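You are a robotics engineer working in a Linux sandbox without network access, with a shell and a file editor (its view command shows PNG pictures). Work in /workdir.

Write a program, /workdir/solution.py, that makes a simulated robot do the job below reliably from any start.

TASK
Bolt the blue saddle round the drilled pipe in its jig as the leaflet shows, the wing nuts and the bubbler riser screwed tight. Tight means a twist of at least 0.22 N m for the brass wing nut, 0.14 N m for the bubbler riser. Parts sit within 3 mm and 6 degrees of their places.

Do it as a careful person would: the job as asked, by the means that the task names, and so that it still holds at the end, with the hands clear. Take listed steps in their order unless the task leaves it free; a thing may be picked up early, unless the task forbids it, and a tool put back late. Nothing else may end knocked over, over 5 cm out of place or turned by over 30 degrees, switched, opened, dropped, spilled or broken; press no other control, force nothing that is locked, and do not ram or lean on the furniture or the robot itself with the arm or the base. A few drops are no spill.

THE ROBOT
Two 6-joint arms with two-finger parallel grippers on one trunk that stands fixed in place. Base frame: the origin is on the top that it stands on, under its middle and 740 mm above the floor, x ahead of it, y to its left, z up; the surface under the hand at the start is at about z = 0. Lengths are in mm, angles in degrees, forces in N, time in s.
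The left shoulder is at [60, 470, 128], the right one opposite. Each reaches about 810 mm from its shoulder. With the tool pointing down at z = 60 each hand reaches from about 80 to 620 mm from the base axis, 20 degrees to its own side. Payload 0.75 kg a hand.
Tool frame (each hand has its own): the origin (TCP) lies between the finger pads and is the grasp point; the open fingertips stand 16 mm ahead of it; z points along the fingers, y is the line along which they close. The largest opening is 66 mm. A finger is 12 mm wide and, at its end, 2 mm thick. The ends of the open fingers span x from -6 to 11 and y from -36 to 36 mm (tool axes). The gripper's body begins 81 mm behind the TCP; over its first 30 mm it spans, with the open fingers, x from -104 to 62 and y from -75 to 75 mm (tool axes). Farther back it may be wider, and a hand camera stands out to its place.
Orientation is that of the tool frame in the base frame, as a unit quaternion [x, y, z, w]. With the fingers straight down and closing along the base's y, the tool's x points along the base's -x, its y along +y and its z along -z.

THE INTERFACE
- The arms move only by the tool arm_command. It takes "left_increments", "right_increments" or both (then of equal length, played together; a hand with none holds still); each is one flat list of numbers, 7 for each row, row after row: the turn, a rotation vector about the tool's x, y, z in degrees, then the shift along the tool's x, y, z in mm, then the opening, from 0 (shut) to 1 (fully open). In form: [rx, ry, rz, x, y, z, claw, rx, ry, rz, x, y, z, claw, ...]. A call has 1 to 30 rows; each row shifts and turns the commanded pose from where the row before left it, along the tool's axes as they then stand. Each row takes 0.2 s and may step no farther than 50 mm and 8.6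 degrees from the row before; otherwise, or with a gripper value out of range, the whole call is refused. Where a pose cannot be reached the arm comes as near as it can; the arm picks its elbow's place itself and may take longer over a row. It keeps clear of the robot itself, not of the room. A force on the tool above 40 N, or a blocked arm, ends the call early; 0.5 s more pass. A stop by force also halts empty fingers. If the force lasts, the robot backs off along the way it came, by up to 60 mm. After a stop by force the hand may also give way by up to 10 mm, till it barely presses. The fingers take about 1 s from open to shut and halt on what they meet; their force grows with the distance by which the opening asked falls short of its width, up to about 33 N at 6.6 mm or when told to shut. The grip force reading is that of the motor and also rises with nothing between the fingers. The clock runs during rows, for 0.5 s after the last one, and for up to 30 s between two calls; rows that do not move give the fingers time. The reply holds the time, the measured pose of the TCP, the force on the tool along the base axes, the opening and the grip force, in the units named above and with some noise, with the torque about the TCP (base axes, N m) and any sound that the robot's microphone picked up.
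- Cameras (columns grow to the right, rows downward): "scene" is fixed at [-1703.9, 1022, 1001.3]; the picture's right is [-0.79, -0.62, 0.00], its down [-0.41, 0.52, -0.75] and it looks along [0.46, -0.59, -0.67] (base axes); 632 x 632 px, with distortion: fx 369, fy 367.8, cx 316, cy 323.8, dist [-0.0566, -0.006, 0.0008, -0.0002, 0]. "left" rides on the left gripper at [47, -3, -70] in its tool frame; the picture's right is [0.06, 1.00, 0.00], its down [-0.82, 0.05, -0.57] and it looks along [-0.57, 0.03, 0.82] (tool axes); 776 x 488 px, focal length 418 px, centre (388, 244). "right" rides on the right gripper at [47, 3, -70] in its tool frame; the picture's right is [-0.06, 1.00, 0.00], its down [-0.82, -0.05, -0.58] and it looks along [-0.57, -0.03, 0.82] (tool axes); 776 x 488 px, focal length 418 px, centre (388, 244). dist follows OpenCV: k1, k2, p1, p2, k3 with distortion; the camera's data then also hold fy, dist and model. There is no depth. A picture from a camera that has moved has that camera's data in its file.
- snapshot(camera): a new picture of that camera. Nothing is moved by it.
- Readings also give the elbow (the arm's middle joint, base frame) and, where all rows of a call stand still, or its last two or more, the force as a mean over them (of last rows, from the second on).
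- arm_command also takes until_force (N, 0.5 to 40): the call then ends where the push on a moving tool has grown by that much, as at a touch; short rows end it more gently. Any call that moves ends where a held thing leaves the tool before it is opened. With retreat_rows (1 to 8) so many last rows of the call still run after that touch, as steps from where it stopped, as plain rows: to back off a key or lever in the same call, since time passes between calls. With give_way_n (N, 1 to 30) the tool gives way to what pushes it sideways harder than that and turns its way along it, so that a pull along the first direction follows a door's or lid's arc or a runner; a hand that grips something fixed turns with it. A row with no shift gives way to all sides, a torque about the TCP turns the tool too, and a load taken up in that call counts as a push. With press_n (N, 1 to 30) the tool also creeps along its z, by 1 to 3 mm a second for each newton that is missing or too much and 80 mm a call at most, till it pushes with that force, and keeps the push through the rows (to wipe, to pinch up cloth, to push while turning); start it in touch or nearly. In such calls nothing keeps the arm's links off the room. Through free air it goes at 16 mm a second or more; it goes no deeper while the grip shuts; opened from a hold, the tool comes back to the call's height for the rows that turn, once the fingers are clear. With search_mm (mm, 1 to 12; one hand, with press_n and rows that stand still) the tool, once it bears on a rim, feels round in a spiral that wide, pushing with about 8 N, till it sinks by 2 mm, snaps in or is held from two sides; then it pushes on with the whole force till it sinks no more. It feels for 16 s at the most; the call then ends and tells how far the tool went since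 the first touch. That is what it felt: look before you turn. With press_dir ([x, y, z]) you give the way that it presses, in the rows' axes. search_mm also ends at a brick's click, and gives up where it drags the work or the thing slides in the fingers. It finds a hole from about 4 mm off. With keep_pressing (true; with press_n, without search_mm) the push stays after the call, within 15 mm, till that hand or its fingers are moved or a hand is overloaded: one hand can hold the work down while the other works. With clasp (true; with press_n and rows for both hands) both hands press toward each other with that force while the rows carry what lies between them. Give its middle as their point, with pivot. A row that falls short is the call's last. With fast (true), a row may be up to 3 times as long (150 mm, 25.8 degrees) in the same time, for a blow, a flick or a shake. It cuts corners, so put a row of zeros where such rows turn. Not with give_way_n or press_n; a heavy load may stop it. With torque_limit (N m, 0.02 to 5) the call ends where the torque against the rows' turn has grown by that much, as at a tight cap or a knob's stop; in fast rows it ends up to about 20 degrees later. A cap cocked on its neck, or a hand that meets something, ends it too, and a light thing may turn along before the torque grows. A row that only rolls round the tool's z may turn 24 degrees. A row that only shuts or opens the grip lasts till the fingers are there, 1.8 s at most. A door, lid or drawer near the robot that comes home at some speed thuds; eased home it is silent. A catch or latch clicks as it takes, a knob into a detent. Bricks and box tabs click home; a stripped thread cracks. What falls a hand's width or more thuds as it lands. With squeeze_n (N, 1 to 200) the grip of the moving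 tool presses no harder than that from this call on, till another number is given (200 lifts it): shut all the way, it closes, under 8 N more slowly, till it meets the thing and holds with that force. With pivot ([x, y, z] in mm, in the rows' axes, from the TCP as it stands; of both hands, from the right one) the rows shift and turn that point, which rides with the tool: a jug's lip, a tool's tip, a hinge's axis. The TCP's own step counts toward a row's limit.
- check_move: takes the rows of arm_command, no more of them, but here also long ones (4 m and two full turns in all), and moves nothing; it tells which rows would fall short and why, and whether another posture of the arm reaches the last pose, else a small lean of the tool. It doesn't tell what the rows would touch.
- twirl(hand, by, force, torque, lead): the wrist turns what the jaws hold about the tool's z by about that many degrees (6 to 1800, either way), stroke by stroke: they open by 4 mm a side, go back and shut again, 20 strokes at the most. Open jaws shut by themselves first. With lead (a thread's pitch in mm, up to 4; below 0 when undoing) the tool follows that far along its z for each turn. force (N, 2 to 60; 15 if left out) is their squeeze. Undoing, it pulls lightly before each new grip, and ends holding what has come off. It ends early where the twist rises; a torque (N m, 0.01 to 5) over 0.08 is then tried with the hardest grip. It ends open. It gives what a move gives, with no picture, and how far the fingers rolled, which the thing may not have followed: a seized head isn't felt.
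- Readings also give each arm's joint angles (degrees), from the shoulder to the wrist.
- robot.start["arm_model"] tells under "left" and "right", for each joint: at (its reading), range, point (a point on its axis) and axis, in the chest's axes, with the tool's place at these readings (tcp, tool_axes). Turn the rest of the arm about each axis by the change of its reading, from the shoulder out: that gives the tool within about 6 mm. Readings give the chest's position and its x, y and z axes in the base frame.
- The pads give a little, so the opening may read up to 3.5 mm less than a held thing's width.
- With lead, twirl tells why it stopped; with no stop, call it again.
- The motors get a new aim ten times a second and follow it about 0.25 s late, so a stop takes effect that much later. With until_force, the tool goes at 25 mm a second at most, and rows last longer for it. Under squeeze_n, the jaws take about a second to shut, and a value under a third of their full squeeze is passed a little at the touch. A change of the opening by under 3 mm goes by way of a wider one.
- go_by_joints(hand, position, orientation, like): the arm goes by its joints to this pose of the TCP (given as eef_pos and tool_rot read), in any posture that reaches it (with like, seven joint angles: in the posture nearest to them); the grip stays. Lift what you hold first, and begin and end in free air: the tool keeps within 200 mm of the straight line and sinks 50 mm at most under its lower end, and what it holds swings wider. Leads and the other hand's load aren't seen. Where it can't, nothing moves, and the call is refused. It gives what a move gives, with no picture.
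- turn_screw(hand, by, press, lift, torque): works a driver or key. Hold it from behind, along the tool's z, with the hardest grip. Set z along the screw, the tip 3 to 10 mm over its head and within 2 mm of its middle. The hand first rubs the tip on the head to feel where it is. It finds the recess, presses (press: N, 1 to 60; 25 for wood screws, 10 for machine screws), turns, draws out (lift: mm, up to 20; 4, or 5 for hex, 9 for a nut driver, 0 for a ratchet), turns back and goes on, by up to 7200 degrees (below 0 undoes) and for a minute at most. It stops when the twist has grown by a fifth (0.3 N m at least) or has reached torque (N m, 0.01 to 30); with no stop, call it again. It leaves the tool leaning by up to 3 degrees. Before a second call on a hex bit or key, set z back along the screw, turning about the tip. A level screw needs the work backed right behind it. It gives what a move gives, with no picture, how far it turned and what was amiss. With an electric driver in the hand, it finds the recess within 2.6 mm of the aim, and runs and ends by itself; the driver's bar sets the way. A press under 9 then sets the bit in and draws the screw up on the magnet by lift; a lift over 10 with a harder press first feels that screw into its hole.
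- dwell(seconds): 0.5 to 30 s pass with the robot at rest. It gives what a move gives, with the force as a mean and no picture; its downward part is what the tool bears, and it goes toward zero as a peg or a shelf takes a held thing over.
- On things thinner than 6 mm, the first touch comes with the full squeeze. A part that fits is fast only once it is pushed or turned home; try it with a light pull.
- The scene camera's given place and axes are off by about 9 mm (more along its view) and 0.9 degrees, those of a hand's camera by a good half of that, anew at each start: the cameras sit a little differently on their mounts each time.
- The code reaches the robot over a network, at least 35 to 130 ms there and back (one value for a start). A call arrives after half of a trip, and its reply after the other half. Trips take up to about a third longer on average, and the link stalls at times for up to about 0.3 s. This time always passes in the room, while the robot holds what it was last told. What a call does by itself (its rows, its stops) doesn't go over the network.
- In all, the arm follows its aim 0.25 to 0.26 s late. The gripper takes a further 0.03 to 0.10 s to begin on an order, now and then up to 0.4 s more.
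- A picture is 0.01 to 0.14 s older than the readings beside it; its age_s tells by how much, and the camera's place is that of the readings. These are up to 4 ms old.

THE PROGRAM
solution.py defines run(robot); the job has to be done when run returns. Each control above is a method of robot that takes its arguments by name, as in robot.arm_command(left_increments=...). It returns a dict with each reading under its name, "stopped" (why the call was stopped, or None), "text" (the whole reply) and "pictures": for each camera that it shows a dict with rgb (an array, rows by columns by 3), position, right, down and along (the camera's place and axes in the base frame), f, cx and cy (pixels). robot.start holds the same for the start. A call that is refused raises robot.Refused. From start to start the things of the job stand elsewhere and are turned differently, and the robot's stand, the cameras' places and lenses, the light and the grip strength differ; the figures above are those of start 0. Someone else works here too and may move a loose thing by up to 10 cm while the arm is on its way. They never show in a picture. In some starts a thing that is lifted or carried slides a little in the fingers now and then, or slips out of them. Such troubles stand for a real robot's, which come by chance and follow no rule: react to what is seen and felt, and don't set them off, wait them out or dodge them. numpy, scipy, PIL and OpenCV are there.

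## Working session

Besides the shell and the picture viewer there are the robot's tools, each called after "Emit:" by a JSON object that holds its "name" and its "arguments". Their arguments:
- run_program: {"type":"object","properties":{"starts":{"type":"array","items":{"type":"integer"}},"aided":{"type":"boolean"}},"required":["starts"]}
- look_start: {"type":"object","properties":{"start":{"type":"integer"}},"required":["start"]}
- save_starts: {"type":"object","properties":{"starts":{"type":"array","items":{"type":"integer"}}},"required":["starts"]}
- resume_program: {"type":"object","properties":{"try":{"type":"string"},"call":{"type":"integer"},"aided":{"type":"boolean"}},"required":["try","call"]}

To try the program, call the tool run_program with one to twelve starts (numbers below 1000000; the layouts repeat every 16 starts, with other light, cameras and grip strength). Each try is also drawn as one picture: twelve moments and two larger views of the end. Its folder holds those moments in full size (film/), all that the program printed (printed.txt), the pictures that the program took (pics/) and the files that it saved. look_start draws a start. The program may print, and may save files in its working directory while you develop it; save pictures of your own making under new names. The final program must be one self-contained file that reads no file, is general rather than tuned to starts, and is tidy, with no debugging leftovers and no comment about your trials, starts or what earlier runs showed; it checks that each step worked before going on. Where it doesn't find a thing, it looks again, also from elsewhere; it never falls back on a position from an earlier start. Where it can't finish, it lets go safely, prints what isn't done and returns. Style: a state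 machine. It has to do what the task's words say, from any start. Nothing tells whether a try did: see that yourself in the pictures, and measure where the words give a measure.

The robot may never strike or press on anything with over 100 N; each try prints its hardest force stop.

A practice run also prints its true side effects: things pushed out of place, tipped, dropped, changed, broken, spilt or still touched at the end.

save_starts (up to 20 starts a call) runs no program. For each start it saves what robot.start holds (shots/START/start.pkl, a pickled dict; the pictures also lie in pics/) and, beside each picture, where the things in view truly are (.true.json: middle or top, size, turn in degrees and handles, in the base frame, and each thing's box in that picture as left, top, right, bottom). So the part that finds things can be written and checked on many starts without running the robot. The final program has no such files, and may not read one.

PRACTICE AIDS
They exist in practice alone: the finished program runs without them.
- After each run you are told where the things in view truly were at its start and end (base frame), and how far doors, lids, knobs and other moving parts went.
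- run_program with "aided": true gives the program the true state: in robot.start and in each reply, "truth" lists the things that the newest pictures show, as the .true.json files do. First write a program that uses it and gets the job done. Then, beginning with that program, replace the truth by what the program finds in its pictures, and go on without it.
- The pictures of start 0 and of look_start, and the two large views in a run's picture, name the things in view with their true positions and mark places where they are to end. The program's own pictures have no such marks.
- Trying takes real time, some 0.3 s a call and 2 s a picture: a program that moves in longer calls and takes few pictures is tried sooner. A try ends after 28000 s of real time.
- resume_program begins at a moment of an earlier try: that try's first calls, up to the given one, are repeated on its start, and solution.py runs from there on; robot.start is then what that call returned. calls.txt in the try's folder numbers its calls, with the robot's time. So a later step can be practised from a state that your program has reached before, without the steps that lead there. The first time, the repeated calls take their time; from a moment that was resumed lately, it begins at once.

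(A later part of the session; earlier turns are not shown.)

```bash
cd /workdir; cat src/z_job.py
```

```text
# ---------------------------------------------------------------- the job, as a state machine

SURVEY = [(50, 190, 330, -8, 0), (80, 210, 310, 0, 0), (78, 340, 310, 0, 0), (60, 440, 310, 15, 0), (38, 380, 310, 0, 0),
          (40, 380, 310, 0, 90), (10, 380, 310, 0, 90), (-20, 320, 310, 0, 90), (-30, 200, 310, 0, 90),
          (25, 200, 310, 0, 40), (0, 300, 310, 0, -40), (-5, 440, 310, 15, -160), (50, 380, 310, 0, -160)]
TOUR = [(200, -110, 0, 0), (220, -60, 15, -10), (280, 10, 25, 15), (230, 45, -15, 0), (170, 80, -5, -20),
        (220, 110, 15, 0), (200, 170, 0, 10)]
BENCH = (40, 570, -670, 200)
PATIENCE = 16
PATIENCE = 10  #dbg
STOCK = {PIPES: 1, OUTLETS: 1, LOWERS: 1, RACKS: 1, RISERS: 1, GROMMETS: 1, NUTS: 2, BOLTS: 2, WASHERS: 2}


class Job:
    """Each state does its work and returns the next state."""

    def __init__(self, robot):
        self.robot, self.hand = robot, Hand(robot)
        self.steps = leaflet_steps()
        self.step = self.trouble = None
        self.setbacks, self.overview, self.last_seen, self.vain = 0, [], {}, []
        self.pipe_is_true = self.disturbed = False

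    def run(self, state):
        while state:
            print('>>', state.__name__, self.step and self.step.kind.name, self.hand.arm.reply['time_s'])  #dbg
            try:
                state = state()
            except Trouble as trouble:
                print('TROUBLE', trouble)  #dbg
                self.trouble, self.setbacks = trouble, self.setbacks + 1
                if isinstance(trouble, Gone):
                    self.last_seen[trouble.thing.kind] = trouble.thing.middle
                    self.vain.append(trouble.thing.middle)
                state = self.recover if self.setbacks < PATIENCE else self.give_up

    def sweep(self):
        pictures = []
        for view in SURVEY:
            self.hand.move(radial(*view), claw=FULL_OPENING)
            pictures.append(self.hand.arm.look())
        self.overview = pictures[:]
        return pictures

    def take_in(self, pictures, kind, fallen=False):
        """Add the things of a kind that are not known yet."""
        things = self.hand.things
        missing = STOCK.get(kind, 1) - sum(thing.kind is kind for thing in things)
        found = search(pictures, kind, things, BENCH, missing, fallen, 0.55) if missing else []
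        missing and print('  found', kind.name, [(six(t.pose), round(t.merit, 2)) for t in found])  #dbg
        things += found

    def pursue(self, pictures, kind, area, least, trust):
        """Add one thing of a kind, however it lies. Others look like it from afar, so each is looked at from near by;
        what lies where the hand has reached in vain is trusted less."""
        def credit(thing):
            return thing.merit - 0.15 * sum(norm(thing.middle - point) < 20 for point in self.vain)

        hand, found = self.hand, []
        hints = search(pictures, kind, hand.things, area, 5, True, least)
        for hint in sorted(hints, key=lambda hint: -credit(hint) * (0.5 + hint.share)):
            print('  hint', kind.name, six(hint.pose), round(lean_of(hint.pose)), round(hint.merit, 2), round(hint.share, 2))  #dbg
            near = hand.look_at(hint.middle, 160 + 1.5 * kind.size, 3)
            found += search(near, kind, hand.things, square(hint.middle, 10 + kind.size), 1, True, 0.5)
            print('  found', kind.name, [(six(t.pose), round(lean_of(t.pose)), round(t.merit, 2)) for t in found])  #dbg
            if found and credit(found[-1]) > 0.62:
                break
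        found = sorted((thing for thing in found if credit(thing) > trust), key=credit)[-1:]
        hand.things += found
        return bool(found)

    # ---- states

    def park_left(self):
        """The left arm is not needed; it goes out of the way."""
        start, shoulder = self.robot.start, SHOULDER[:2] * [1, -1]
        at, axes = np.array(start["left_eef_pos"]), Rotation.from_quat(start["left_tool_rot"]).as_matrix()
        if at[1] < shoulder[1] - 70:
            rows = []
            for goal in (np.r_[shoulder + 380 * unit(at[:2] - shoulder), 290], np.r_[shoulder + [340, 0], 290]):
                count = int(norm(goal - at) / 45) + 1
                rows += [0, 0, 0, *((goal - at) @ axes / count).tolist(), 1] * count
                at = goal
            self.robot.arm_command(left_increments=rows)
        return self.survey

    def survey(self):
        """Calibrate at the jig, and find what stands on the bench."""
        hand = self.hand
        arm, calibration = hand.arm, hand.calibration
        del hand.things[2:]
        arm.resync()
        hand.move(raised(arm, arm.tool, 310 - arm.tool[2, 3]), claw=FULL_OPENING)
        pictures = self.sweep()
        if not any(calibration.spot_jig(pictures[i], hand.jig.pose[:2, 3]) for i in (0, 9, 12, 1)):
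            raise Trouble("the jig is not to be seen")
        for picture in pictures:
            arm.register(picture)
            calibration.see_jig(picture)
        hand.move_jig()
        for picture in pictures:
            arm.register(picture)
        hand.things += [hand.jig, spot_leaflet(pictures, (530, -200)), spot_leaflet(pictures, (400, -880))]
        for view in TOUR:
            tool = viewpoint(apply(hand.jig.pose, [0, 0, 30]), *view)
            if np.isfinite(awkwardness(arm, tool, tool) + Space(hand.things).crowding(tool, FULL_OPENING)):
                hand.travel(tool)
                pictures.append(hand.look())
        for picture in pictures:
            arm.register(picture)
        print(calibration.x, [(six(t.pose), t.merit) for t in hand.things[3:]])  #dbg
        for kind in STOCK:
            self.take_in(pictures, kind)
        cradles = [Thing(CRADLE, pose(*t.pose[:2, 3], rz=yaw_of(t.pose)), CRADLES)
                   for t in hand.things if t.kind is PIPES and t.pose[2, 3] > 21]
        hand.things += cradles
        self.take_in(pictures, CRADLES)
        for kind in STOCK:
            self.take_in(pictures, kind, fallen=True)
        return self.choose

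    def choose(self):
        """Go on with the first step that is not done. Both wing nuts are started before they are run down in turns."""
        step = next((step for step in self.steps if not step.part), None)
        slack = [other for other in self.steps if other.part and not other.done]
        if slack and not (step and step.kind is slack[0].kind):
            step = max(slack, key=lambda other: other.height)
        checkpoint('choose ' + (step.kind.name if step else ''), self)  #dbg
        self.step = step
        if not step:
            return self.finish
        if self.setbacks >= PATIENCE:
            return self.give_up
        if self.disturbed:
            return self.review
        if not self.pipe_is_true and (step.kind in (GROMMETS, OUTLETS) or step.part):
            return self.true_pipe
        return self.tighten if step.part else self.fetch

    def find(self):
        """Look for the step's part: first round the place where it was last, then all over the bench."""
        hand, kind = self.hand, self.step.kind
        if kind in self.last_seen:
            point = self.last_seen.pop(kind) * [1, 1, 0] + 10 * UP
            if self.pursue(hand.look_at(point, 280, 3), kind, square(point, 135), 0.42, 0.48):
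                return self.fetch
        hand.travel(radial(*SURVEY[0]), FULL_OPENING)
        if self.pursue(self.sweep(), kind, BENCH, 0.3, 0):
            return self.fetch
        raise Trouble(f"no {kind.name} is to be seen")

    def fetch(self):
        """Take up a part for the step; if no grip can bring it straight to its seat, take it to set it down anew."""
        hand, step = self.hand, self.step
        loose = [thing for thing in hand.things if thing.kind is step.kind and thing.seat is None]
        if not loose or step.kind in self.last_seen:
            return self.find
        thing = min(loose, key=lambda thing: norm(thing.middle - apply(hand.jig.pose, step.seat[:3, 3])))
        arm, space, grips = hand.arm, Space(hand.others(thing)), thing.grips()
        grip = choose_grip(arm, space, thing, [grip for grip in grips if grip.straight or not step.pitch],
                           lambda grip: hand.choose_place(step, grip, grip.hold, space)[2], hand.tried)
        if grip:
            hand.pick(thing, grip)
            return self.fit
        spot = free_spot(self.overview, hand.others(thing))
        grip = choose_grip(arm, space, thing, grips + thing.pinches(),
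                           lambda grip: choose_rest(arm, space, step.kind, spot, grip, grip.hold)[1], hand.tried)
        if not grip:
            raise hand.lose(thing, "can't be gripped where it lies")
        hand.pick(thing, grip)
        return self.set_down

    def set_down(self):
        """Leave the load on the table, where it is then found anew."""
        hand, part = self.hand, self.hand.load
        hand.set_down(free_spot(self.overview, hand.others()))
        hand.things.remove(part)
        self.last_seen[part.kind], self.setbacks = part.middle, self.setbacks + 1
        return self.choose

    def fit(self):
        """Put the load in its place. If it slips out right over it, it may well have dropped in."""
        hand, step, part = self.hand, self.step, self.hand.load
        self.pipe_is_true &= step.kind is RISERS
        try:
            hand.insert(step)
        except Gone:
            if norm((inv(hand.jig.pose) @ part.pose)[:2, 3] - step.aim()[:2, 3]) > 6:
                raise
            hand.things.append(part)
        lift = pose(z=step.release if step.pitch else 0, rz=yaw_of(inv(hand.jig.pose) @ part.pose))
        step.part, part.seat = part, pose(*step.aim()[:3, 3]) @ lift
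        hand.move_jig()
        hand.let_go()
        return self.check

    def check(self):
        """See that the part sits in its place, and how the parts sit on which later ones are centred."""
        hand, step, part = self.hand, self.step, self.step.part
        picture = hand.look()
        hand.inspect(step, picture)
        if not step.sits_well():
            step.part = part.seat = None
            raise Trouble(f"the {step.kind.name} sits badly")
        for base in {later.base for later in self.steps if later.base and later.base.part and not later.part} - {step}:
            hand.update(base, hand.measure(base, [picture]), 0.45)
        return self.choose

    def review(self):
        """Look again at the part that was laid in last, in case it has been disturbed."""
        fitted, self.disturbed = [step for step in self.steps if step.part], False
        if not fitted or fitted[-1].twist:
            return self.choose
        self.step = fitted[-1]
        return self.check

    def true_pipe(self):
        """The pipe rolls easily; its hole must be on top before it is plugged, covered and clamped."""
        pipe = next(step for step in self.steps if step.kind is PIPES)
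        self.pipe_is_true = not self.hand.true_pipe(pipe, covered=bool(self.step.part))
        if self.pipe_is_true:
            return self.choose
        for step in self.steps:
            if step.base is pipe and step.part:
                step.part.seat = step.aim()
        self.hand.move_jig()
        raise Trouble("the pipe does not lie true")

    def tighten(self):
        """Screw a part on. It is tight when, seen at its seat and turned once more, it bears its twist at once.
        Where one wing nut goes down, the other may come slack."""
        hand, step = self.hand, self.step
        step.passes += 1
        turned, firm = (hand.wind_nut if step.kind is NUTS else hand.wind_riser)(step)
        print('  wound', round(turned), firm, round(step.height, 1), truth('nut'), truth('half'), truth('pipe'), truth('riser'))  #dbg
        step.turned += turned
        if turned > 60:
            for other in self.steps:
                other.tight &= other.kind is not step.kind
        elif firm and step.height > 0.6 * step.release > step.pitch * step.turned / 360:
            raise Trouble(f"the {step.kind.name} binds before it is home")
        else:
            step.tight = firm
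        if not step.tight and step.passes > 9:
            raise Trouble(f"the {step.kind.name} does not get tight")
        return self.choose

    def recover(self):
        """Get the hand clear of things again after a trouble. A part that won't go in is set down and gripped anew."""
        hand, arm = self.hand, self.hand.arm
        self.disturbed |= bool(norm(arm.tool[:2, 3] - hand.jig.pose[:2, 3]) < 130)
        if not hand.load and arm.opening < FULL_OPENING - 3:
            arm.send([], min(arm.opening + 6, FULL_OPENING), hold=1)
        if arm.tool[2, 3] < 200:
            arm.move(raised(arm, arm.tool, 50), step=12)
        arm.resync()
        hand.confirm()
        return self.set_down if hand.load else self.choose if self.step else self.survey

    def give_up(self):
        """Let go safely and tell what is left."""
        hand, arm = self.hand, self.hand.arm
        print("Not done:", ", ".join(step.kind.name for step in self.steps if not step.done), "-", self.trouble)
        try:
            if hand.load:
                hand.set_down(free_spot(self.overview, hand.others()))
        except Trouble as trouble:
            print("The part in the hand could not be set down with care:", trouble)
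        arm.send([], min(arm.opening + 8, FULL_OPENING), hold=2)
        arm.move(raised(arm, arm.tool, 80), step=12)

    def finish(self):
        """Take the hand well away from the work."""
        self.hand.move(raised(self.hand.arm, self.hand.arm.tool, 80), claw=FULL_OPENING)
        print("Done: the saddle is bolted round the pipe; the wing nuts and the riser are tight.")


def run(robot):
    job = Job(robot)
    job.run(job.park_left)
```

```bash
cd /workdir; sed -n 1,235p src/k_hand.py
```

```text
# ---------------------------------------------------------------- handling things

HOPS = [(0, 0), (0, 0), (0.8, 0), (-0.8, 0), (0, 0.8), (0, -0.8), (1.4, 0), (-1.4, 0)]
WRIST_END, WRIST_FRICTION = 160.0, 0.1


class Gone(Trouble):
    """A part is not where it was thought to be."""

    def __init__(self, thing, reason):
        super().__init__(f"the {thing.kind.name} {reason}")
        self.thing = thing


class Hand:
    """The arm with its eye, what it knows of the bench, and what it holds."""

    def __init__(self, robot):
        self.robot, self.arm = robot, Arm(robot)
        self.calibration = Calibration(self.arm)
        self.jig = Thing(JIG, pose(300, -200))
        self.things = [Thing(TURRET, pose(*SHOULDER[:2])), Thing(MAST, pose())]
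        self.load = self.grip = self.hold = None
        self.tried = []

    def others(self, thing=None):
        return [other for other in self.things if other is not thing and other is not self.load]

    def lose(self, thing, reason):
        self.things.remove(thing)
        return Gone(thing, reason)

    # ---- moving and looking

    def confirm(self, went=True):
        """After a move: the arm was not stopped, and the load is still between the fingers."""
        if self.load:
            self.load.pose = self.arm.tool @ self.hold
            if self.arm.opening < max(0.5 * self.grip.width - 1.5, 0.8):
                load, self.load = self.load, None
                raise self.lose(load, "is not in the hand")
        if not went:
            raise Trouble("the arm was stopped")

    def travel(self, goal, claw=None):
        arm = self.arm
        solids = hand_solids(round(max(claw or 0, arm.opening))) + ([self.load.mesh.box.moved(self.hold)] if self.load else [])
        self.confirm(arm.follow(route(arm, Space(self.others()), goal, solids), claw, fast=True))
        arm.resync(arm.command)
        self.confirm()

    def move(self, *goals, **how):
        self.confirm(self.arm.move(*goals, **how))

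    def look(self):
        """A picture; where it shows the jig, it also keeps the calibration fresh."""
        picture = self.arm.look()
        self.confirm()
        if norm(picture.camera[:2, 3] - self.jig.pose[:2, 3]) < 170:
            screens = [t.body(picture) for t in self.things if t.kind and norm(t.middle - self.jig.pose[:3, 3]) < 220]
            self.calibration.see_jig(picture, screens)
            self.move_jig()
        return picture

    def look_at(self, point, distance, count):
        """Pictures of a point from several sides."""
        azimuth = np.degrees(np.arctan2(*(point[:2] - SHOULDER[:2])[::-1]))
        space, pictures = Space(self.others()), []
        for spin in (0, 70, -70, 140, -140, 35, -35):
            tools = [pose(*point, rz=azimuth) @ pose(ry=-pitch) @ viewpoint((0, 0, 0), distance, spin)
                     for pitch in range(-10, 41, 10)]
            tool, cost = cheapest(tools, lambda t: awkwardness(self.arm, t, t), lambda t: space.crowding(t, FULL_OPENING))
            if len(pictures) < count and cost < 15 and self.arm.allows(tool, FULL_OPENING):
                with suppress(Barred):
                    self.travel(tool, FULL_OPENING)
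                    pictures.append(self.look())
        return pictures

    def move_jig(self):
        """What is fitted goes with the jig."""
        self.jig.pose = self.calibration.jig
        for thing in self.things:
            if thing.seat is not None:
                thing.pose = self.jig.pose @ thing.seat

    # ---- taking and leaving

    def pick(self, thing, grip):
        """Take a thing up. Where there is room, the fingers come wide open, so that it is well seen."""
        arm, space, pictures = self.arm, Space(self.others(thing)), []
        self.tried.append(thing.pose @ grip.tool)
        roomy = (all(space.crowding(thing.pose @ grip.tool @ pose(z=-back), claw) < 8 for back, claw in ((35, 66), (16, 55)))
                 and arm.allows(thing.pose @ grip.tool @ pose(z=-16), FULL_OPENING))
        self.travel(thing.pose @ grip.tool @ pose(z=-HOVER), FULL_OPENING if roomy else grip.opening)
        for back, claw in ((16, max(grip.opening, 45 * roomy)), (2, grip.opening)):
            pictures.append(self.look())
            lean = 1 if lean_of(thing.pose) < 1.5 else 4
            seen = refine(pictures, thing, (3, 3, 1, lean, lean, 8), self.others(thing), (8, 6, 4, 2.5, 1.5, 1, 1))
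            print('  pick', back, roomy, round(seen.merit, 2), seen.last.round(2), gap(seen.pose, thing.pose))  #dbg
            if seen.merit < 0.35 or seen.last < 0.25:
                raise self.lose(thing, "is not where it was")
            thing.pose = seen.pose
            self.move(thing.pose @ grip.tool @ pose(z=-back), claw=claw, step=15)
        arm.line_up(grip.pad, apply(thing.pose, grip.point), 0, 0.9 if thing.kind.small else 1.5, 0.8, 8)
        if grip.depth < 4 and space.gaps(pose(z=-2.4) @ thing.pose @ grip.tool, hand_solids(grip.width)[:2]).min() < 0.5:
            arm.sink(2, grip.pad)
        print('  settled', gap(arm.tool, thing.pose @ grip.tool))  #dbg
        arm.send([], 0, hold=2)
        print('  shut', arm.opening, arm.reply['right_finger_force'], gap(arm.tool, thing.pose @ grip.tool))  #dbg
        hold = inv(arm.tool) @ thing.pose @ grip.tool @ grip.hold
        overhung = self.jig.distance(thing.middle) < 5 and thing.middle[2] < POST_TOP - 5
        self.load, self.grip, self.hold = thing, grip, pose(y=-apply(hold, grip.point)[1]) @ hold
        self.confirm()
        self.move(arm.tool @ pose(z=-40) if overhung else pose(z=30) @ arm.tool, step=10)
        self.see_load(self.look(), (1.5, 0.3, 0.4, 1.5 + abs(grip.angles[3]) / 4, 3, 5))

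    def see_load(self, picture, sigmas=(0.25, 0.2, 1.5, 1, 3, 3)):
        """Measure how the load sits between the fingers; it may have slid or swung."""
        kind, pad = self.load.kind, pose(*self.grip.pad)

        def fitted(hold, sigmas):
            return refine([picture], Thing(kind.mesh, picture.tool @ hold, kind), sigmas, (), (6, 4, 2.5, 1.5, 1, 1),
                          picture.tool @ pad)

        seen, to_camera = fitted(self.hold, sigmas), inv(self.arm.mount)
        if seen.merit < 0.5:
            shifts = grid(about(9, 0.7), [0], about(9, 0.7)) @ to_camera[:3, :3].T
            ranking = []
            for angle in about(36, 6):
                swung = to_camera @ pad @ pose(ry=angle) @ inv(pad) @ self.hold
                ranking.append(Outline(picture, kind.mesh, swung, spacing=6).search([swung], shifts, 4))
            ranking.sort(key=lambda entry: -entry[1])
            other = max((fitted(self.arm.mount @ slid, (1.5, 0.3, 1.5, 1.5, 4, 5)) for slid, _ in ranking[:2]), key=lambda t: t.merit)
            print('  slid?', round(seen.merit, 2), round(other.merit, 2), gap(inv(picture.tool) @ other.pose, self.hold))  #dbg
            seen = other if other.merit > seen.merit + 0.08 else seen
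        print('  load', round(seen.merit, 2), self.arm.opening, gap(inv(picture.tool) @ seen.pose, self.hold))  #dbg
        if seen.merit > 0.35:
            self.hold, self.load.pose = inv(picture.tool) @ seen.pose, seen.pose

    def let_go(self):
        """Open a little, draw back along the fingers, and open fully."""
        arm = self.arm
        self.load = None
        arm.send([], min(max(self.grip.width, arm.opening + 1) + 7, FULL_OPENING), hold=2)
        self.move(arm.tool @ pose(z=-25), step=8)
        self.move(raised(arm, arm.tool, 25), claw=FULL_OPENING, step=10, hold=1)

    def set_down(self, spot):
        """Leave the load on a free spot of the table, as nearly upright as the grip allows."""
        def goal():
            place = choose_rest(self.arm, Space(self.others()), self.load.kind, spot, self.grip, self.hold)[0]
            if place is None:
                raise Trouble(f"the {self.load.kind.name} can't be set down as it is held")
            print('  rest', six(place), lean_of(place))  #dbg
            return place

        place, before = goal(), self.hold
        self.travel(pose(z=25) @ place @ inv(self.hold))
        self.see_load(self.look())
        if norm(gap(self.hold, before)) > 5:
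            place = goal()
            self.travel(pose(z=25) @ place @ inv(self.hold))
        self.move(pose(z=4) @ place @ inv(self.hold), step=8)
        self.move(pose(z=-TOUCH) @ place @ inv(self.hold), step=2, learn=False)
        self.let_go()

    # ---- fitting a part

    def screens(self, part):
        """What may hide a fitted part. The outlet rocks, so it is not trusted to hide what lies on it."""
        return [t for t in self.things if t is not part and (t.kind is not OUTLETS or part.kind is BOLTS)]

    def measure(self, step, pictures, place=None, loosen=1.0):
        """The step's part, fitted to the pictures. Only its hole tells how the pipe is rolled and how far along it lies."""
        part, screens, play = step.part, self.screens(step.part), loosen * step.play
        place = part.pose if place is None else place
        rim = apply(place, circle(7, PIPE_RADIUS, 12))
        if part.kind is PIPES and max(shown(picture, rim, part, screens).mean() for picture in pictures) < 0.7:
            play = play * [0.01, 1, 1, 0.01, 1, 1]
        return refine(pictures, Thing(part.mesh, place, part.kind), play, screens, (8, 6, 4, 2.5, 1.5, 1, 1),
                      place @ pose(*part.kind.middle))

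    def update(self, step, seen, least):
        """Take over a measurement of a fitted part if it is good enough, and tell whether it was."""
        print('  seated', step.kind.name, round(seen.merit, 2), round(seen.support, 2), gap(seen.pose, step.part.pose), six(inv(self.jig.pose) @ seen.pose), truth(step.kind.name.split()[-1]))  #dbg
        if seen.merit > least:
            step.part.pose, step.part.seat = seen.pose, inv(self.jig.pose) @ seen.pose
        return seen.merit > least

    def inspect(self, step, picture):
        """Measure how the step's part sits; unless the picture shows that all is well, look from other sides too."""
        if self.update(step, self.measure(step, [picture]), 0.55) and step.sits_well():
            return
        part = step.part
        pictures = [picture, *self.look_at(part.middle, 170, 2)]
        place = turned_to_hole(pictures, part) if part.kind is PIPES else part.pose
        spins = range(0, 180, 15) if part.kind is NUTS else (0,)
        guesses = [pose(z=z) @ place @ pose(rz=spin) for z, spin in grid(np.linspace(0, step.entry - step.height, 4), spins)]
        anyhow = part.kind.small and identify(pictures, part.kind, part.middle, 6, part.kind.tumbled, self.screens(part), 8)
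        guesses += [anyhow.pose] if anyhow else []
        if not self.update(step, max((self.measure(step, pictures, g, 3) for g in guesses), key=lambda t: t.merit), 0.3):
            step.part = None
            raise self.lose(part, "is not in its place")

    def choose_place(self, step, grip, hold, space, most=3):
        """The pose at which a part that is held so is best let go, its height over the seat, and the cost.
        Where the fingers lack room, it is let go higher, by most at the most."""
        higher = max(step.release, 0) + np.arange(1, most + 1)
        for extra, release in enumerate([step.release, *higher[higher <= step.entry - 2]]):
            seat = pose(z=max(release, 0)) @ self.jig.pose @ step.aim()
            goals = step.kind.twins(seat)
            if step.pitch:
                goals = [tool @ hold for tool in helix(self.arm, seat, hold, np.arange(-WRIST_END, 0, 15), 0)]
            goal, cost = choose_goal(self.arm, space, goals, grip, hold,
                                     lambda goal: bool(step.pitch) * (self.arm.joints(goal @ inv(hold))[5] + WRIST_END) / 30)
            if goal is not None:
                break
        return goal, release, cost + 0.4 * extra ** 2

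    def choose_seat(self, step):
        """The seat in the jig's frame, turned as suits the load, and the height at which the fingers must let go."""
        goal, release, _ = self.choose_place(step, self.grip, self.hold, Space(self.others()), 6)
        if goal is None:
            raise Trouble(f"the {step.kind.name} can't be fitted as it is held")
        return pose(z=-max(release, 0)) @ inv(self.jig.pose) @ goal, release

    def over(self, seat, height):
        """The tool pose with the load at a height over a seat."""
        return pose(z=height) @ self.jig.pose @ seat @ inv(self.hold)

    def height_over(self, seat):
        return (self.arm.tool @ self.hold)[2, 3] - seat[2, 3]

    def insert(self, step):
        """Bring the load over its seat and feel it in, trying a little to each side where it sticks."""
```

```bash
cd /workdir; sed -n 236,450p src/k_hand.py
```

```text
        seat, release = self.choose_seat(step)
        self.travel(self.over(seat, step.entry + 30))
        picture = self.look()
        self.see_load(picture)
        if step.base:
            self.update(step.base, self.measure(step.base, [picture]), 0.45)
        seat, release = self.choose_seat(step)
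        if norm(gap(self.over(seat, 0), self.arm.tool)[3:]) > 12:
            self.travel(self.over(seat, step.entry + 30))
        gates = list(step.gates)
        for attempt, hop in enumerate(HOPS):
            ease = min(0.35 * attempt, 1.1) if step.pitch else 0
            while gates and self.pass_gate(seat, *gates[0], hop, release + ease):
                gates, hop = gates[1:], (0, 0)
            if not gates:
                if self.start_thread(step, self.load.pose) if step.pitch else self.lower_home(step, seat, release):
                    return
                gates, (seat, release) = list(step.gates), self.choose_seat(step)
        raise Trouble(f"the {step.kind.name} does not go in")

    def pass_gate(self, seat, entry, base, hop, release):
        """Centre the load just over a gate and lower it. Tells whether it went through."""
        arm = self.arm
        self.move(self.over(seat, entry + 5), step=8)
        self.see_load(self.look())
        self.move(self.over(seat, entry + 2.5), step=8)
        point, shift = self.hold[:3, 3], np.clip(base.mouth() - seat[:2, 3], -1.2, 1.2) if base else 0
        arm.line_up(point, apply(self.jig.pose, seat[:3, 3] + [*np.add(shift, hop), entry]), 2, 0.4)
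        self.confirm()
        print('  gate', entry, hop, shift, 'jig', self.calibration.support, gap(arm.tool @ self.hold, self.jig.pose @ seat))  #dbg
        for depth in (3.5, 4.5):
            self.confirm(arm.sink(self.height_over(seat) - max(entry - depth, release), point))
            print('      at', gap(arm.tool @ self.hold, self.jig.pose @ seat), arm.reply['right_wrist_force'])  #dbg
            if self.height_over(seat) < max(entry - 2.5, release + 1.2):
                return True
        return False

    def lower_home(self, step, seat, release):
        """Lower the load the rest of the way. Tells whether it got there."""
        for level in np.arange(release + 4, self.height_over(seat) - 3, 6)[::-1]:
            self.move(self.over(seat, level), step=2, learn=False)
            print('      at', gap(self.arm.tool @ self.hold, self.jig.pose @ seat), self.arm.reply['right_wrist_force'])  #dbg
            if self.height_over(seat) > level + 5:
                return False
        for _ in range(2):
            if self.height_over(seat) > max(release, 0) + 1.2:
                self.confirm(self.arm.sink(self.height_over(seat) - release, self.hold[:3, 3]))
                print('      at', gap(self.arm.tool @ self.hold, self.jig.pose @ seat), self.arm.reply['right_wrist_force'])  #dbg
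        self.see_load(self.look())
        return self.height_over(seat) < max(release, 0) + 3 and lean_of(self.load.pose) < 8 + 2 * step.play[3]

    def pipe_roll(self, pipe, axes, view):
        """How far the pipe is rolled about the x of some axes: by its print, which may show only from one side,
        or else by where its hole was last seen."""
        for lean in (0, 25, -25):
            self.travel(axes @ pose(rx=lean) @ inv(axes) @ view, FULL_OPENING)
            picture = self.look()
            seen = refine([picture], Thing(PIPE, axes, PIPES), (1, 1, 0.5, 0.01, 0.5, 0.5), self.others(pipe), centre=axes)
            roll = roll_by_print(picture, seen.pose)
            if roll is not None:
                return roll
        hole = (inv(axes) @ pipe.pose)[:3, 2]
        return np.degrees(np.arctan2(-hole[1], hole[2]))

    def true_pipe(self, step, covered):
        """If the pipe has rolled, or is too far along to be covered, put it right by its end. Tells whether it had to."""
        arm, pipe, space = self.arm, step.part, Space(self.others(step.part))
        axes = self.jig.pose @ step.seat
        grips = [Grip(Handle((x, 0, 0), 2 * PIPE_RADIUS, (4,)), 4, yaw) for x in (-57, 57) for yaw in ALONG]
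        grip = cheapest(grips, lambda g: arm.strain(axes @ g.tool) + space.crowding(axes @ g.tool, g.opening))[0]
        if not grip:
            raise Trouble("the pipe's ends can't be reached")
        tool, along = axes @ grip.tool, pipe.seat[1, 3]
        roll = self.pipe_roll(pipe, axes, viewpoint(apply(axes, grip.point), 150, yaw_of(tool @ DOWN)))
        shift = 0.0 if covered or abs(along) < 1.5 else -along
        print('  roll', roll, along, truth('pipe'))  #dbg
        if abs(roll) < 3.5 and not shift:
            return False
        self.travel(tool @ pose(z=-HOVER))
        self.move(tool, claw=grip.opening, step=12)
        arm.send([], 0, hold=2)
        before = inv(axes) @ arm.tool
        self.move(axes @ pose(shift, rx=-roll) @ before, swing=2, learn=False)
        along += (inv(axes) @ arm.tool @ inv(before))[0, 3]
        print('  along', along)  #dbg
        self.grip = grip
        self.let_go()
        pipe.seat = pose(y=along, rz=yaw_of(pipe.seat) - yaw_of(step.seat)) @ step.seat
        return True

    # ---- threads

    def turned_freely(self, went):
        """After a turn with a torque limit: nothing but that torque has stopped it. Tells whether it went all the way."""
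        self.confirm(went or "torque" in str(self.arm.reply["stopped"]))
        return went

    def drive(self, step, axis, height, torque, fast=False):
        """Turn a gripped part inward, until the wrist is at its end or the torque is met."""
        start = self.arm.q[5]
        wrists = steps_to(start, WRIST_END, 24 if fast else 8.2)
        poses = helix(self.arm, axis, self.hold, wrists, height - step.pitch * (wrists - start) / 360)
        went = self.arm.follow(poses, learn=False, torque_limit=torque, fast=fast)
        print('    drive', went, round(height, 1), round(self.arm.q[5], 1), self.arm.reply['right_wrist_torque'], self.arm.reply['right_wrist_force'], gap(self.arm.tool @ self.hold, axis)[:3], self.arm.opening, truth(step.kind.name))  #dbg
        return self.turned_freely(went)

    def start_thread(self, step, place):
        """Grip the part anew as it stands on its thread, press it on and give it a turn. If it binds, turn it back."""
        arm, axis = self.arm, self.jig.pose @ step.aim()
        self.grip = Grip(step.handle, step.handle.depths[0])
        self.hold, before = self.grip.hold, arm.q[5]
        wrist = arm.joints(frame(axis[:3, 3], pose(rz=yaw_of(place))) @ self.grip.tool)[5]
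        wrist = before + wrap(wrist - before, step.kind.period or 1)
        arm.send([], self.grip.width + 5, hold=1)
        self.move(helix(arm, axis, self.hold, [wrist], step.release)[0], step=3, swing=4)
        self.confirm(arm.send([], 0, hold=1))
        print('    regrip', arm.opening, gap(arm.tool @ self.hold, axis), truth(step.kind.name))  #dbg
        if self.drive(step, axis, step.release - 3.5, 0.15):
            return True
        wrists = steps_to(arm.q[5], -WRIST_END - 5, 16)
        self.confirm(arm.follow(helix(arm, axis, self.hold, wrists, np.linspace(0, 2, len(wrists)) + step.release),
                                learn=False, fast=True))
        return False

    def twist_home(self, step, axis, hold):
        """Turn on by small steps until the wrist bears well over the twist that is asked, or more than that twist
        for so long that the fingers must be slipping. Tells whether it did; it gives up if the fingers come off."""
        arm, twists = self.arm, []
        start = frame([*axis[:2, 3], (arm.tool @ hold)[2, 3]], axis)
        for command in arm.swivel(apply(hold, step.handle.point), axis[:3, 3], np.arange(arm.q[5] + 4, WRIST_END + 10, 4)):
            self.confirm(arm.send([command], hold=2))
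            twists.append(arm.reply["right_wrist_torque"][2] - WRIST_FRICTION)
            print('    twist', round(arm.q[5], 1), arm.reply['right_wrist_torque'], arm.opening, arm.reply['right_finger_force'], gap(arm.tool @ hold, axis)[:3], truth(step.kind.name))  #dbg
            if twists[-1] > 1.5 * step.twist + 0.04 or len(twists) >= 12 and np.mean(twists[-12:]) > step.twist:
                return True
            if twists[-1] < max(twists) - 0.28 or norm(gap(arm.tool @ hold, start)[:3]) > 4.5:
                break
        return False

    def wind_nut(self, step):
        """Push a wing nut round by some half turns, with the fingers as a fork between its wings.
        Tells how far it turned and whether its twist was met."""
        arm, nut = self.arm, step.part
        fork, gap_width, play, lift, end = inv(pose(z=14) @ DOWN @ pose(-3, 0, -FINGERTIP)), 16, 43, 13.5, 125

        def over(wrists, heights):
            return helix(arm, self.jig.pose @ step.aim(), fork, wrists, heights)

        def between_wings():
            return wrap(arm.joints(pose(*nut.pose[:3, 3], rz=yaw_of(nut.pose)) @ inv(fork))[5] + 75, 180) - 75

        expected = step.height
        self.travel(over([between_wings()], expected + 24)[0], 34)
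        self.inspect(step, self.look())
        start = between_wings()
        self.move(over([start], step.height + lift + 2)[0], claw=gap_width, hold=1)
        if step.height > max(expected + 2, step.release - 1.5):
            self.start_thread(step, nut.pose)
            nut.seat = inv(self.jig.pose) @ arm.tool @ self.hold
            self.let_go()
            raise Trouble("the wing nut had not taken its thread")
        height, way_in, turned = max(min(step.height, expected + 0.5), 0), [], 0
        for _ in range(int(np.clip(round(2 * height / step.pitch), 2, 5))):
            self.confirm(arm.follow(way_in + over(start, height + np.array([5, 0])), learn=False, fast=True))
            if (arm.tool @ fork)[2, 3] > step.seat[2, 3] + height + 4:
                raise Trouble("the fingers did not get between the wings")
            axis, fast = self.jig.pose @ step.aim(), bool(height > 2)
            print('    entered', round(height, 1), gap(arm.tool @ fork, axis)[:3])  #dbg
            commands = arm.swivel(apply(fork, step.handle.point), axis[:3, 3], steps_to(arm.q[5], end, 24 if fast else 8.2))
            free = self.turned_freely(arm.send(commands, torque_limit=step.twist, fast=fast))
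            print('    swivel', free, round(arm.q[5], 1), arm.reply['right_wrist_torque'], arm.reply['right_wrist_force'], gap(arm.tool @ fork, axis)[:3], arm.opening, truth(step.kind.name))  #dbg
            firm = not free and self.twist_home(step, axis, fork)
            wrist, astray = arm.q[5], norm(gap(arm.tool @ fork, axis)[:2]) > 3.5
            turned += wrist - play - start
            height -= step.pitch * (wrist - play - start) / 360
            nut.seat = inv(self.jig.pose) @ over([wrist - play], height)[0] @ fork
            self.move_jig()
            way_out = over(wrist - np.array([20, 30, 35, 35]), height + np.array([0, 7, lift, lift]))
            if not free or astray:
                arm.send(arm.swivel(apply(fork, step.handle.point), axis[:3, 3], [wrist - 20]), gap_width + 3)
                break
            start = wrist - play - 180
            way_in = way_out + over([*steps_to(wrist - 35, start, 24), start], height + lift)
        self.confirm(arm.follow(way_out + [pose(z=12) @ way_out[-1]], learn=False, fast=True))
        return turned, firm

    def wind_riser(self, step):
        """Screw the riser in by its head, gripping it anew for each turn.
        Tells how far the hand turned until the twist rose, and whether the twist was met."""
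        arm, grip = self.arm, Grip(step.handle, step.handle.depths[0])
        self.hold = hold = grip.hold

        def over(wrists, heights):
            return helix(arm, self.jig.pose @ step.aim(), hold, wrists, heights)

        self.travel(over([-WRIST_END], step.height + HOVER)[0], FULL_OPENING)
        self.inspect(step, self.look())
        height, turned = step.height, 0
        self.move(over([-WRIST_END], height)[0], claw=grip.opening, step=12)
        for _ in range(int(np.clip(round(height / step.pitch) + 2, 2, 4))):
            arm.send([], 0, hold=1)
            axis = self.jig.pose @ step.aim()
            free = self.drive(step, axis, height - 1, step.twist, fast=bool(height > 6))
            turned += arm.q[5] + WRIST_END
            height -= step.pitch * (arm.q[5] + WRIST_END) / 360
            firm = not free and self.twist_home(step, axis, hold)
            step.part.seat[2, 3] = step.seat[2, 3] + height
            arm.send([], grip.opening, hold=1)
            if firm:
                break
            self.confirm(arm.follow(over(steps_to(arm.q[5], -WRIST_END, 24), height), learn=False, fast=True))
        self.move_jig()
        self.move(pose(z=HOVER) @ arm.tool, step=12)
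        arm.resync()
        return turned, firm
```

```bash
cd /workdir; cat src/e_arm.py
```

```text
# ---------------------------------------------------------------- the arm

FULL_OPENING, FINGERTIP, PAD_X = 66.0, 16.0, 2.5
DOWN = np.diag([-1.0, 1.0, -1.0, 1.0])


class Trouble(Exception):
    """A step did not work out."""


class Barred(Trouble):
    """There is no free way to a pose; nothing has moved."""


def finger_solids(opening):
    """Both fingers in the tool frame: the tapered blades first, then their knuckles."""
    blades, knuckles = [], []
    for side in (-1, 1):
        rings = []
        for z, back, front, inner, outer in ((-42.0, -22.6, 20.1, 5.9, 27.4), (15.95, -1.2, 8.9, -0.1, 1.3)):
            y0, y1 = sorted(side * (opening / 2 + y) for y in (inner, outer))
            rings.append([(back, y0, z), (front, y0, z), (front, y1, z), (back, y1, z)])
        blades.append(Solid(rings, lines={0: 0.0}))
        knuckles.append(block(-25, 25.5, side * (opening / 2 + 6), side * (opening / 2 + 45), -55, -42, trust=0))
    return blades + knuckles


@cache
def hand_solids(opening):
    """The fingers, their slides, the camera, the gripper's body and the wrist."""
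    return finger_solids(opening) + [
        block(-25, 25.5, -opening / 2 - 45, opening / 2 + 45, -81, -55), block(35, 80, -24, 24, -110, -56),
        block(-35, 62, -75, 75, -130, -81), block(-104, 62, -32, 32, -160, -81), block(-45, 45, -45, 45, -250, -160)]


class Arm:
    """The right arm. Poses given to it and taken from it are true ones: the calibration is applied here.

    The joints stick, so each is commanded past its goal by a lead that depends on the way it moves.
    """

    def __init__(self, robot):
        self.robot = robot
        self.offsets, self.mount, self.base = np.zeros(6), CAMERA_MOUNT, np.eye(4)
        camera = self.camera_as_read(robot.start["pictures"]["right"])
        self.bias = (camera @ inv(CAMERA_MOUNT))[:3, 3] - robot.start["right_eef_pos"]
        self.take(robot.start)
        self.command, self.claw = self.read, self.opening
        self.learned = np.zeros((2, 6))

    @staticmethod
    def camera_as_read(data):
        u, _, v = np.linalg.svd(np.array([data["right"], data["down"], data["along"]], float).T)
        return frame(data["position"], u @ v)

    def take(self, reply):
        self.reply = reply
        self.read = frame(self.bias + reply["right_eef_pos"], Rotation.from_quat(reply["right_tool_rot"]).as_matrix())
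        self.opening = reply["right_opening"]

    @property
    def q(self):
        return joints_for(self.read) + self.offsets

    @property
    def tool(self):
        return self.base @ forward(self.q)

    def joints(self, tool):
        return joints_for(inv(self.base) @ tool)

    def look(self):
        """A picture is a little older than its readings, so the arm is given time to come to rest."""
        time.sleep(0.2)
        data = self.robot.snapshot(camera="right")["pictures"]["right"]
        self.read = self.camera_as_read(data) @ inv(CAMERA_MOUNT)
        return self.develop(data, self.opening)

    def develop(self, data, opening):
        picture = Picture(data)
        picture.q_read = joints_for(self.camera_as_read(data) @ inv(CAMERA_MOUNT))
        picture.opening = opening
        self.register(picture)
        return picture

    def register(self, picture, margin=4):
        """Give the picture its true pose and mark what the fingers cover."""
        picture.tool = self.base @ forward(picture.q_read + self.offsets)
        picture.camera = picture.tool @ self.mount
        picture.view = inv(picture.camera)
        mask = np.zeros(picture.blind.shape, np.uint8)
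        for solid in finger_solids(picture.opening):
            corners = picture.project(apply(inv(self.mount), solid.rings.reshape(-1, 3)))
            cv2.fillConvexPoly(mask, cv2.convexHull(np.rint(corners).astype(np.int32)), 1)
        picture.set_blind(cv2.dilate(mask, cv2.getStructuringElement(cv2.MORPH_ELLIPSE, (2 * margin + 1,) * 2)) > 0)

    def lead(self, q, way):
        reach = (306 * np.sin(np.radians(q[1] + 11.3)) + FOREARM * np.sin(np.radians(q[1] + q[2]))) / 100
        rising = np.array([0.2, 0.0, 0.2, 0.05, 0.05, 0.2]) + self.learned[1]
        falling = np.array([-0.2, min(-0.4, 0.6 - 0.45 * reach), -0.65, -0.05, -0.05, -0.2]) + self.learned[0]
        return np.where(way > 0, rising, falling)

    def path(self, start, goal, step, swing):
        """Evenly spaced poses up to goal; the roll goes the way that stays within the wrist's range."""
        tip = swing_to(start[:3, 2], goal[:3, 2])
        roll = yaw_of((turn(tip) @ start[:3, :3]).T @ goal[:3, :3])
        wrist = joints_for(goal)[5] - joints_for(start)[5]
        roll = wrist + wrap(roll - wrist)
        shift = goal[:3, 3] - start[:3, 3]
        count = max(1, int(np.ceil(max(norm(shift) / step, np.hypot(norm(tip), roll) / swing))))
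        return [frame(start[:3, 3] + k * shift, turn(k * tip) @ start[:3, :3] @ turn([0, 0, k * roll]))
                for k in np.arange(1, count + 1) / count]

    def arc(self, start, goal, step, swing):
        """Poses up to goal with all joints turning evenly."""
        a, b = self.joints(start), self.joints(goal)
        count = 1 + int(max(1.2 * norm(goal[:3, 3] - start[:3, 3]) / step, norm((b - a) * [1, 1, 1, 1, 1, 0.4]) / swing))
        return [self.base @ forward(a + k * (b - a)) for k in np.arange(1, count + 1) / count]

    def strain(self, tool):
        """How awkward a pose is for the arm; infinite if it cannot be held."""
        q = self.joints(tool)
        span = norm(tool[:3, 3] - HAND * tool[:3, 2] - SHOULDER)
        if span > 600 or q[4] < 12 or (q < JOINT_LOW + 4).any() or (q > JOINT_HIGH - 4).any():
            return np.inf
        return (max(span - 550, 0) / 25) ** 2 + (max(q[2] - 148, 0) / 5) ** 2 + (q[5] / 170) ** 4

    def allows(self, tool, opening):
        """Whether the robot would take the empty hand to a pose; near its own body it may not.
        It judges by the fingers as they stand, so they are first set to the opening in question."""
        inward = SHOULDER[:2] - tool[:2, 3]
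        if norm(inward) > 270 and norm(tool[:2, 3]) > 220 and self.joints(tool)[2] < 148:
            return True
        if abs(self.opening - opening) > 3:
            self.send([], opening, hold=1)
        way = [*self.arc(self.tool, pose(z=100) @ tool, 150, 25), pose(*3 * unit(inward)) @ tool]
        commands = [self.command] + [forward(self.joints(t) - self.offsets) for t in way]
        steps = [six(inv(a) @ b) for a, b in zip(commands, commands[1:])]
        try:
            reply = self.robot.check_move(right_increments=[float(v) for step in steps for v in (*step[3:], *step[:3], 1)])
        except self.robot.Refused:
            return True
        return f" {len(steps)} (row" not in reply["text"]

    def send(self, commands, claw=None, hold=0, **options):
        """Play commanded poses, given as they would be read. Tells whether the arm got through them.
        The robot stops where a thing leaves the fingers; if they are not meant to hold it, the move is taken up again."""
        self.claw = self.claw if claw is None else claw
        grip = float(np.clip(self.claw / FULL_OPENING, 0, 1))
        longer = 3 if options.get("fast") else 1
        rows, aims = [], []
        for command in commands:
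            step = six(inv(self.command) @ command)
            pieces = int(max(norm(step[:3]) / 49.0, norm(step[3:]) / 8.4) / longer) + 1
            for k in range(pieces, 0, -1):
                step = six(inv(self.command) @ command) / k
                step = np.r_[step[:3].round(1), step[3:].round(2)]
                rows.append([*step[3:], *step[:3], grip])
                self.command = self.command @ pose(*step)
                aims.append(self.command)
        rows += [[0.0] * 6 + [grip]] * hold
        for first in range(0, len(rows), 30):
            self.take(self.robot.arm_command(
                right_increments=[float(v) for row in rows[first:first + 30] for v in row], **options))
            if self.reply["stopped"] or "out of reach" in self.reply["text"]:
                self.command = self.read
                parted = re.search(r"row (\d+).*left the tool", str(self.reply["stopped"]))
                return bool(parted and grip) and self.send(aims[first + int(parted[1]) - 1:], None, hold, **options)
        return True

    def follow(self, poses, claw=None, hold=0, learn=True, slack=0.12, **options):
        """Go through true poses, leading each joint by its friction."""
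        at, aim = self.q, joints_for(self.command) + self.offsets
        way, turned_at, commands = np.zeros(6), at, []
        for target in poses:
            q = self.joints(target)
            moving = np.abs(q - at) > slack
            turned_at = np.where(moving & (np.sign(q - at) != way), at, turned_at)
            way, at = np.where(moving, np.sign(q - at), way), np.where(moving, q, at)
            aim = np.where(moving, q + self.lead(q, way), aim)
            commands.append(forward(np.clip(aim - self.offsets, JOINT_LOW + 0.5, JOINT_HIGH - 0.5)))
        done = self.send(commands, claw, hold, **options)
        if done and learn:
            for j in np.flatnonzero(np.abs(at - turned_at) > 0.6):
                miss = np.clip(at[j] - self.q[j], -0.6, 0.6)
                self.learned[:, j] += miss * np.where([way[j] < 0, way[j] > 0], 0.5, 0.15)
            self.learned = np.clip(self.learned, -1.2, 1.2)
        return done

    def move(self, *goals, step=40.0, swing=7.5, **how):
        poses, start = [], self.tool
        for goal in goals:
            poses += self.path(start, goal, step, swing)
            start = goal
        return self.follow(poses, **how)

    def levers(self, point):
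        """Where a point of the tool is, and how it goes for each degree of the three big joints."""
        q = self.q
        return slopes(lambda big: apply(self.base @ forward(np.r_[big, q[3:]]), point), q[:3])

    def resting(self, q):
        """The command under which joints that stand at q are not about to slip."""
        return q + (self.lead(q, 1) + self.lead(q, -1)) / 2

    def idle(self):
        """The present command, with the three big joints at rest."""
        return np.r_[self.resting(self.q)[:3], (joints_for(self.command) + self.offsets)[3:]]

    def swivel(self, point, target, wrists):
        """Commands that turn the wrist and lean it so that a point of the tool stays over a target.
        The big joints are left at rest: they give way to a push, but they do not jump."""
        q, commands = self.q, []
        for wrist in wrists:
            at, levers = slopes(lambda lean: apply(self.base @ forward(np.r_[q[:3], lean, wrist]), point)[:2], q[3:5])
            lean = np.clip(np.linalg.lstsq(levers, target[:2] - at, 0.2)[0], -2.5, 2.5)
            commands.append(forward(self.resting(np.r_[q[:3], q[3:5] + lean, wrist]) - self.offsets))
        return commands

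    def creep(self, change, rows=2, **options):
        """Turn some joints by a little, while the others stay stuck where they are."""
        q, way = self.q, np.sign(change)
        aim = joints_for(self.command) + self.offsets
        edge = q + self.lead(q, way) - 0.08 * way
        aim = np.where(way, way * np.maximum(way * aim, way * edge) + change, self.idle())
        step = gap(forward(aim - self.offsets), self.command)
        return self.send([nudged(self.command, step * np.sqrt(k / rows)) for k in range(1, rows + 1)], **options)

    def line_up(self, point, target, above, within, height=0.8, tries=16):
        """Creep until a point of the tool stands above a target, such that the shoulder alone can take it there.
        The joints slip by fits, so the longer it takes, the less exact it has to be."""
        for ease in 1 + 1.5 * (np.arange(tries) / tries) ** 2:
            at, levers = self.levers(point)
            shear = np.eye(3)
            shear[:2, 2] = -levers[:2, 1] / levers[2, 1]
            miss, levers = shear @ (target - at) + [0, 0, above], shear @ levers
            if norm(miss[:2]) < ease * within and abs(miss[2]) < ease * height:
                return True
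            change = np.zeros(6)
            change[[0, 2]] = np.linalg.solve(levers[:2, ::2], miss[:2])
            change[[0, 2]] *= np.abs(change[[0, 2]]) * norm(levers[:2, ::2].T) > 0.65 * within
            rise = miss[2] - levers[2] @ change[:3]
            change[1] = rise / levers[2, 1] * (abs(rise) > 0.7 * height)
            if not self.creep(np.sign(change) * np.clip(0.8 * np.abs(change), 0.05, 1.0)):
                break
        return False

    def sink(self, depth, point, **options):
        """Lower a point of the tool by turning the shoulder alone."""
        return self.creep(np.eye(6)[1] * (0.08 - depth / self.levers(point)[1][2, 1]), 2 + int(abs(depth) / 2), **options)

    def resync(self, command=None):
        """Give the command outright, since the robot may have changed it. For free air only."""
        self.command = forward(self.idle() - self.offsets) if command is None else command
        try:
            self.take(self.robot.go_by_joints(
                hand="right", position=(self.command[:3, 3] - self.bias).tolist(), like=self.reply["right_joint angles"],
                orientation=Rotation.from_matrix(self.command[:3, :3]).as_quat().tolist()))
        except self.robot.Refused:
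            print('  refused resync')  #dbg
            self.command = self.read if command is None else command
```

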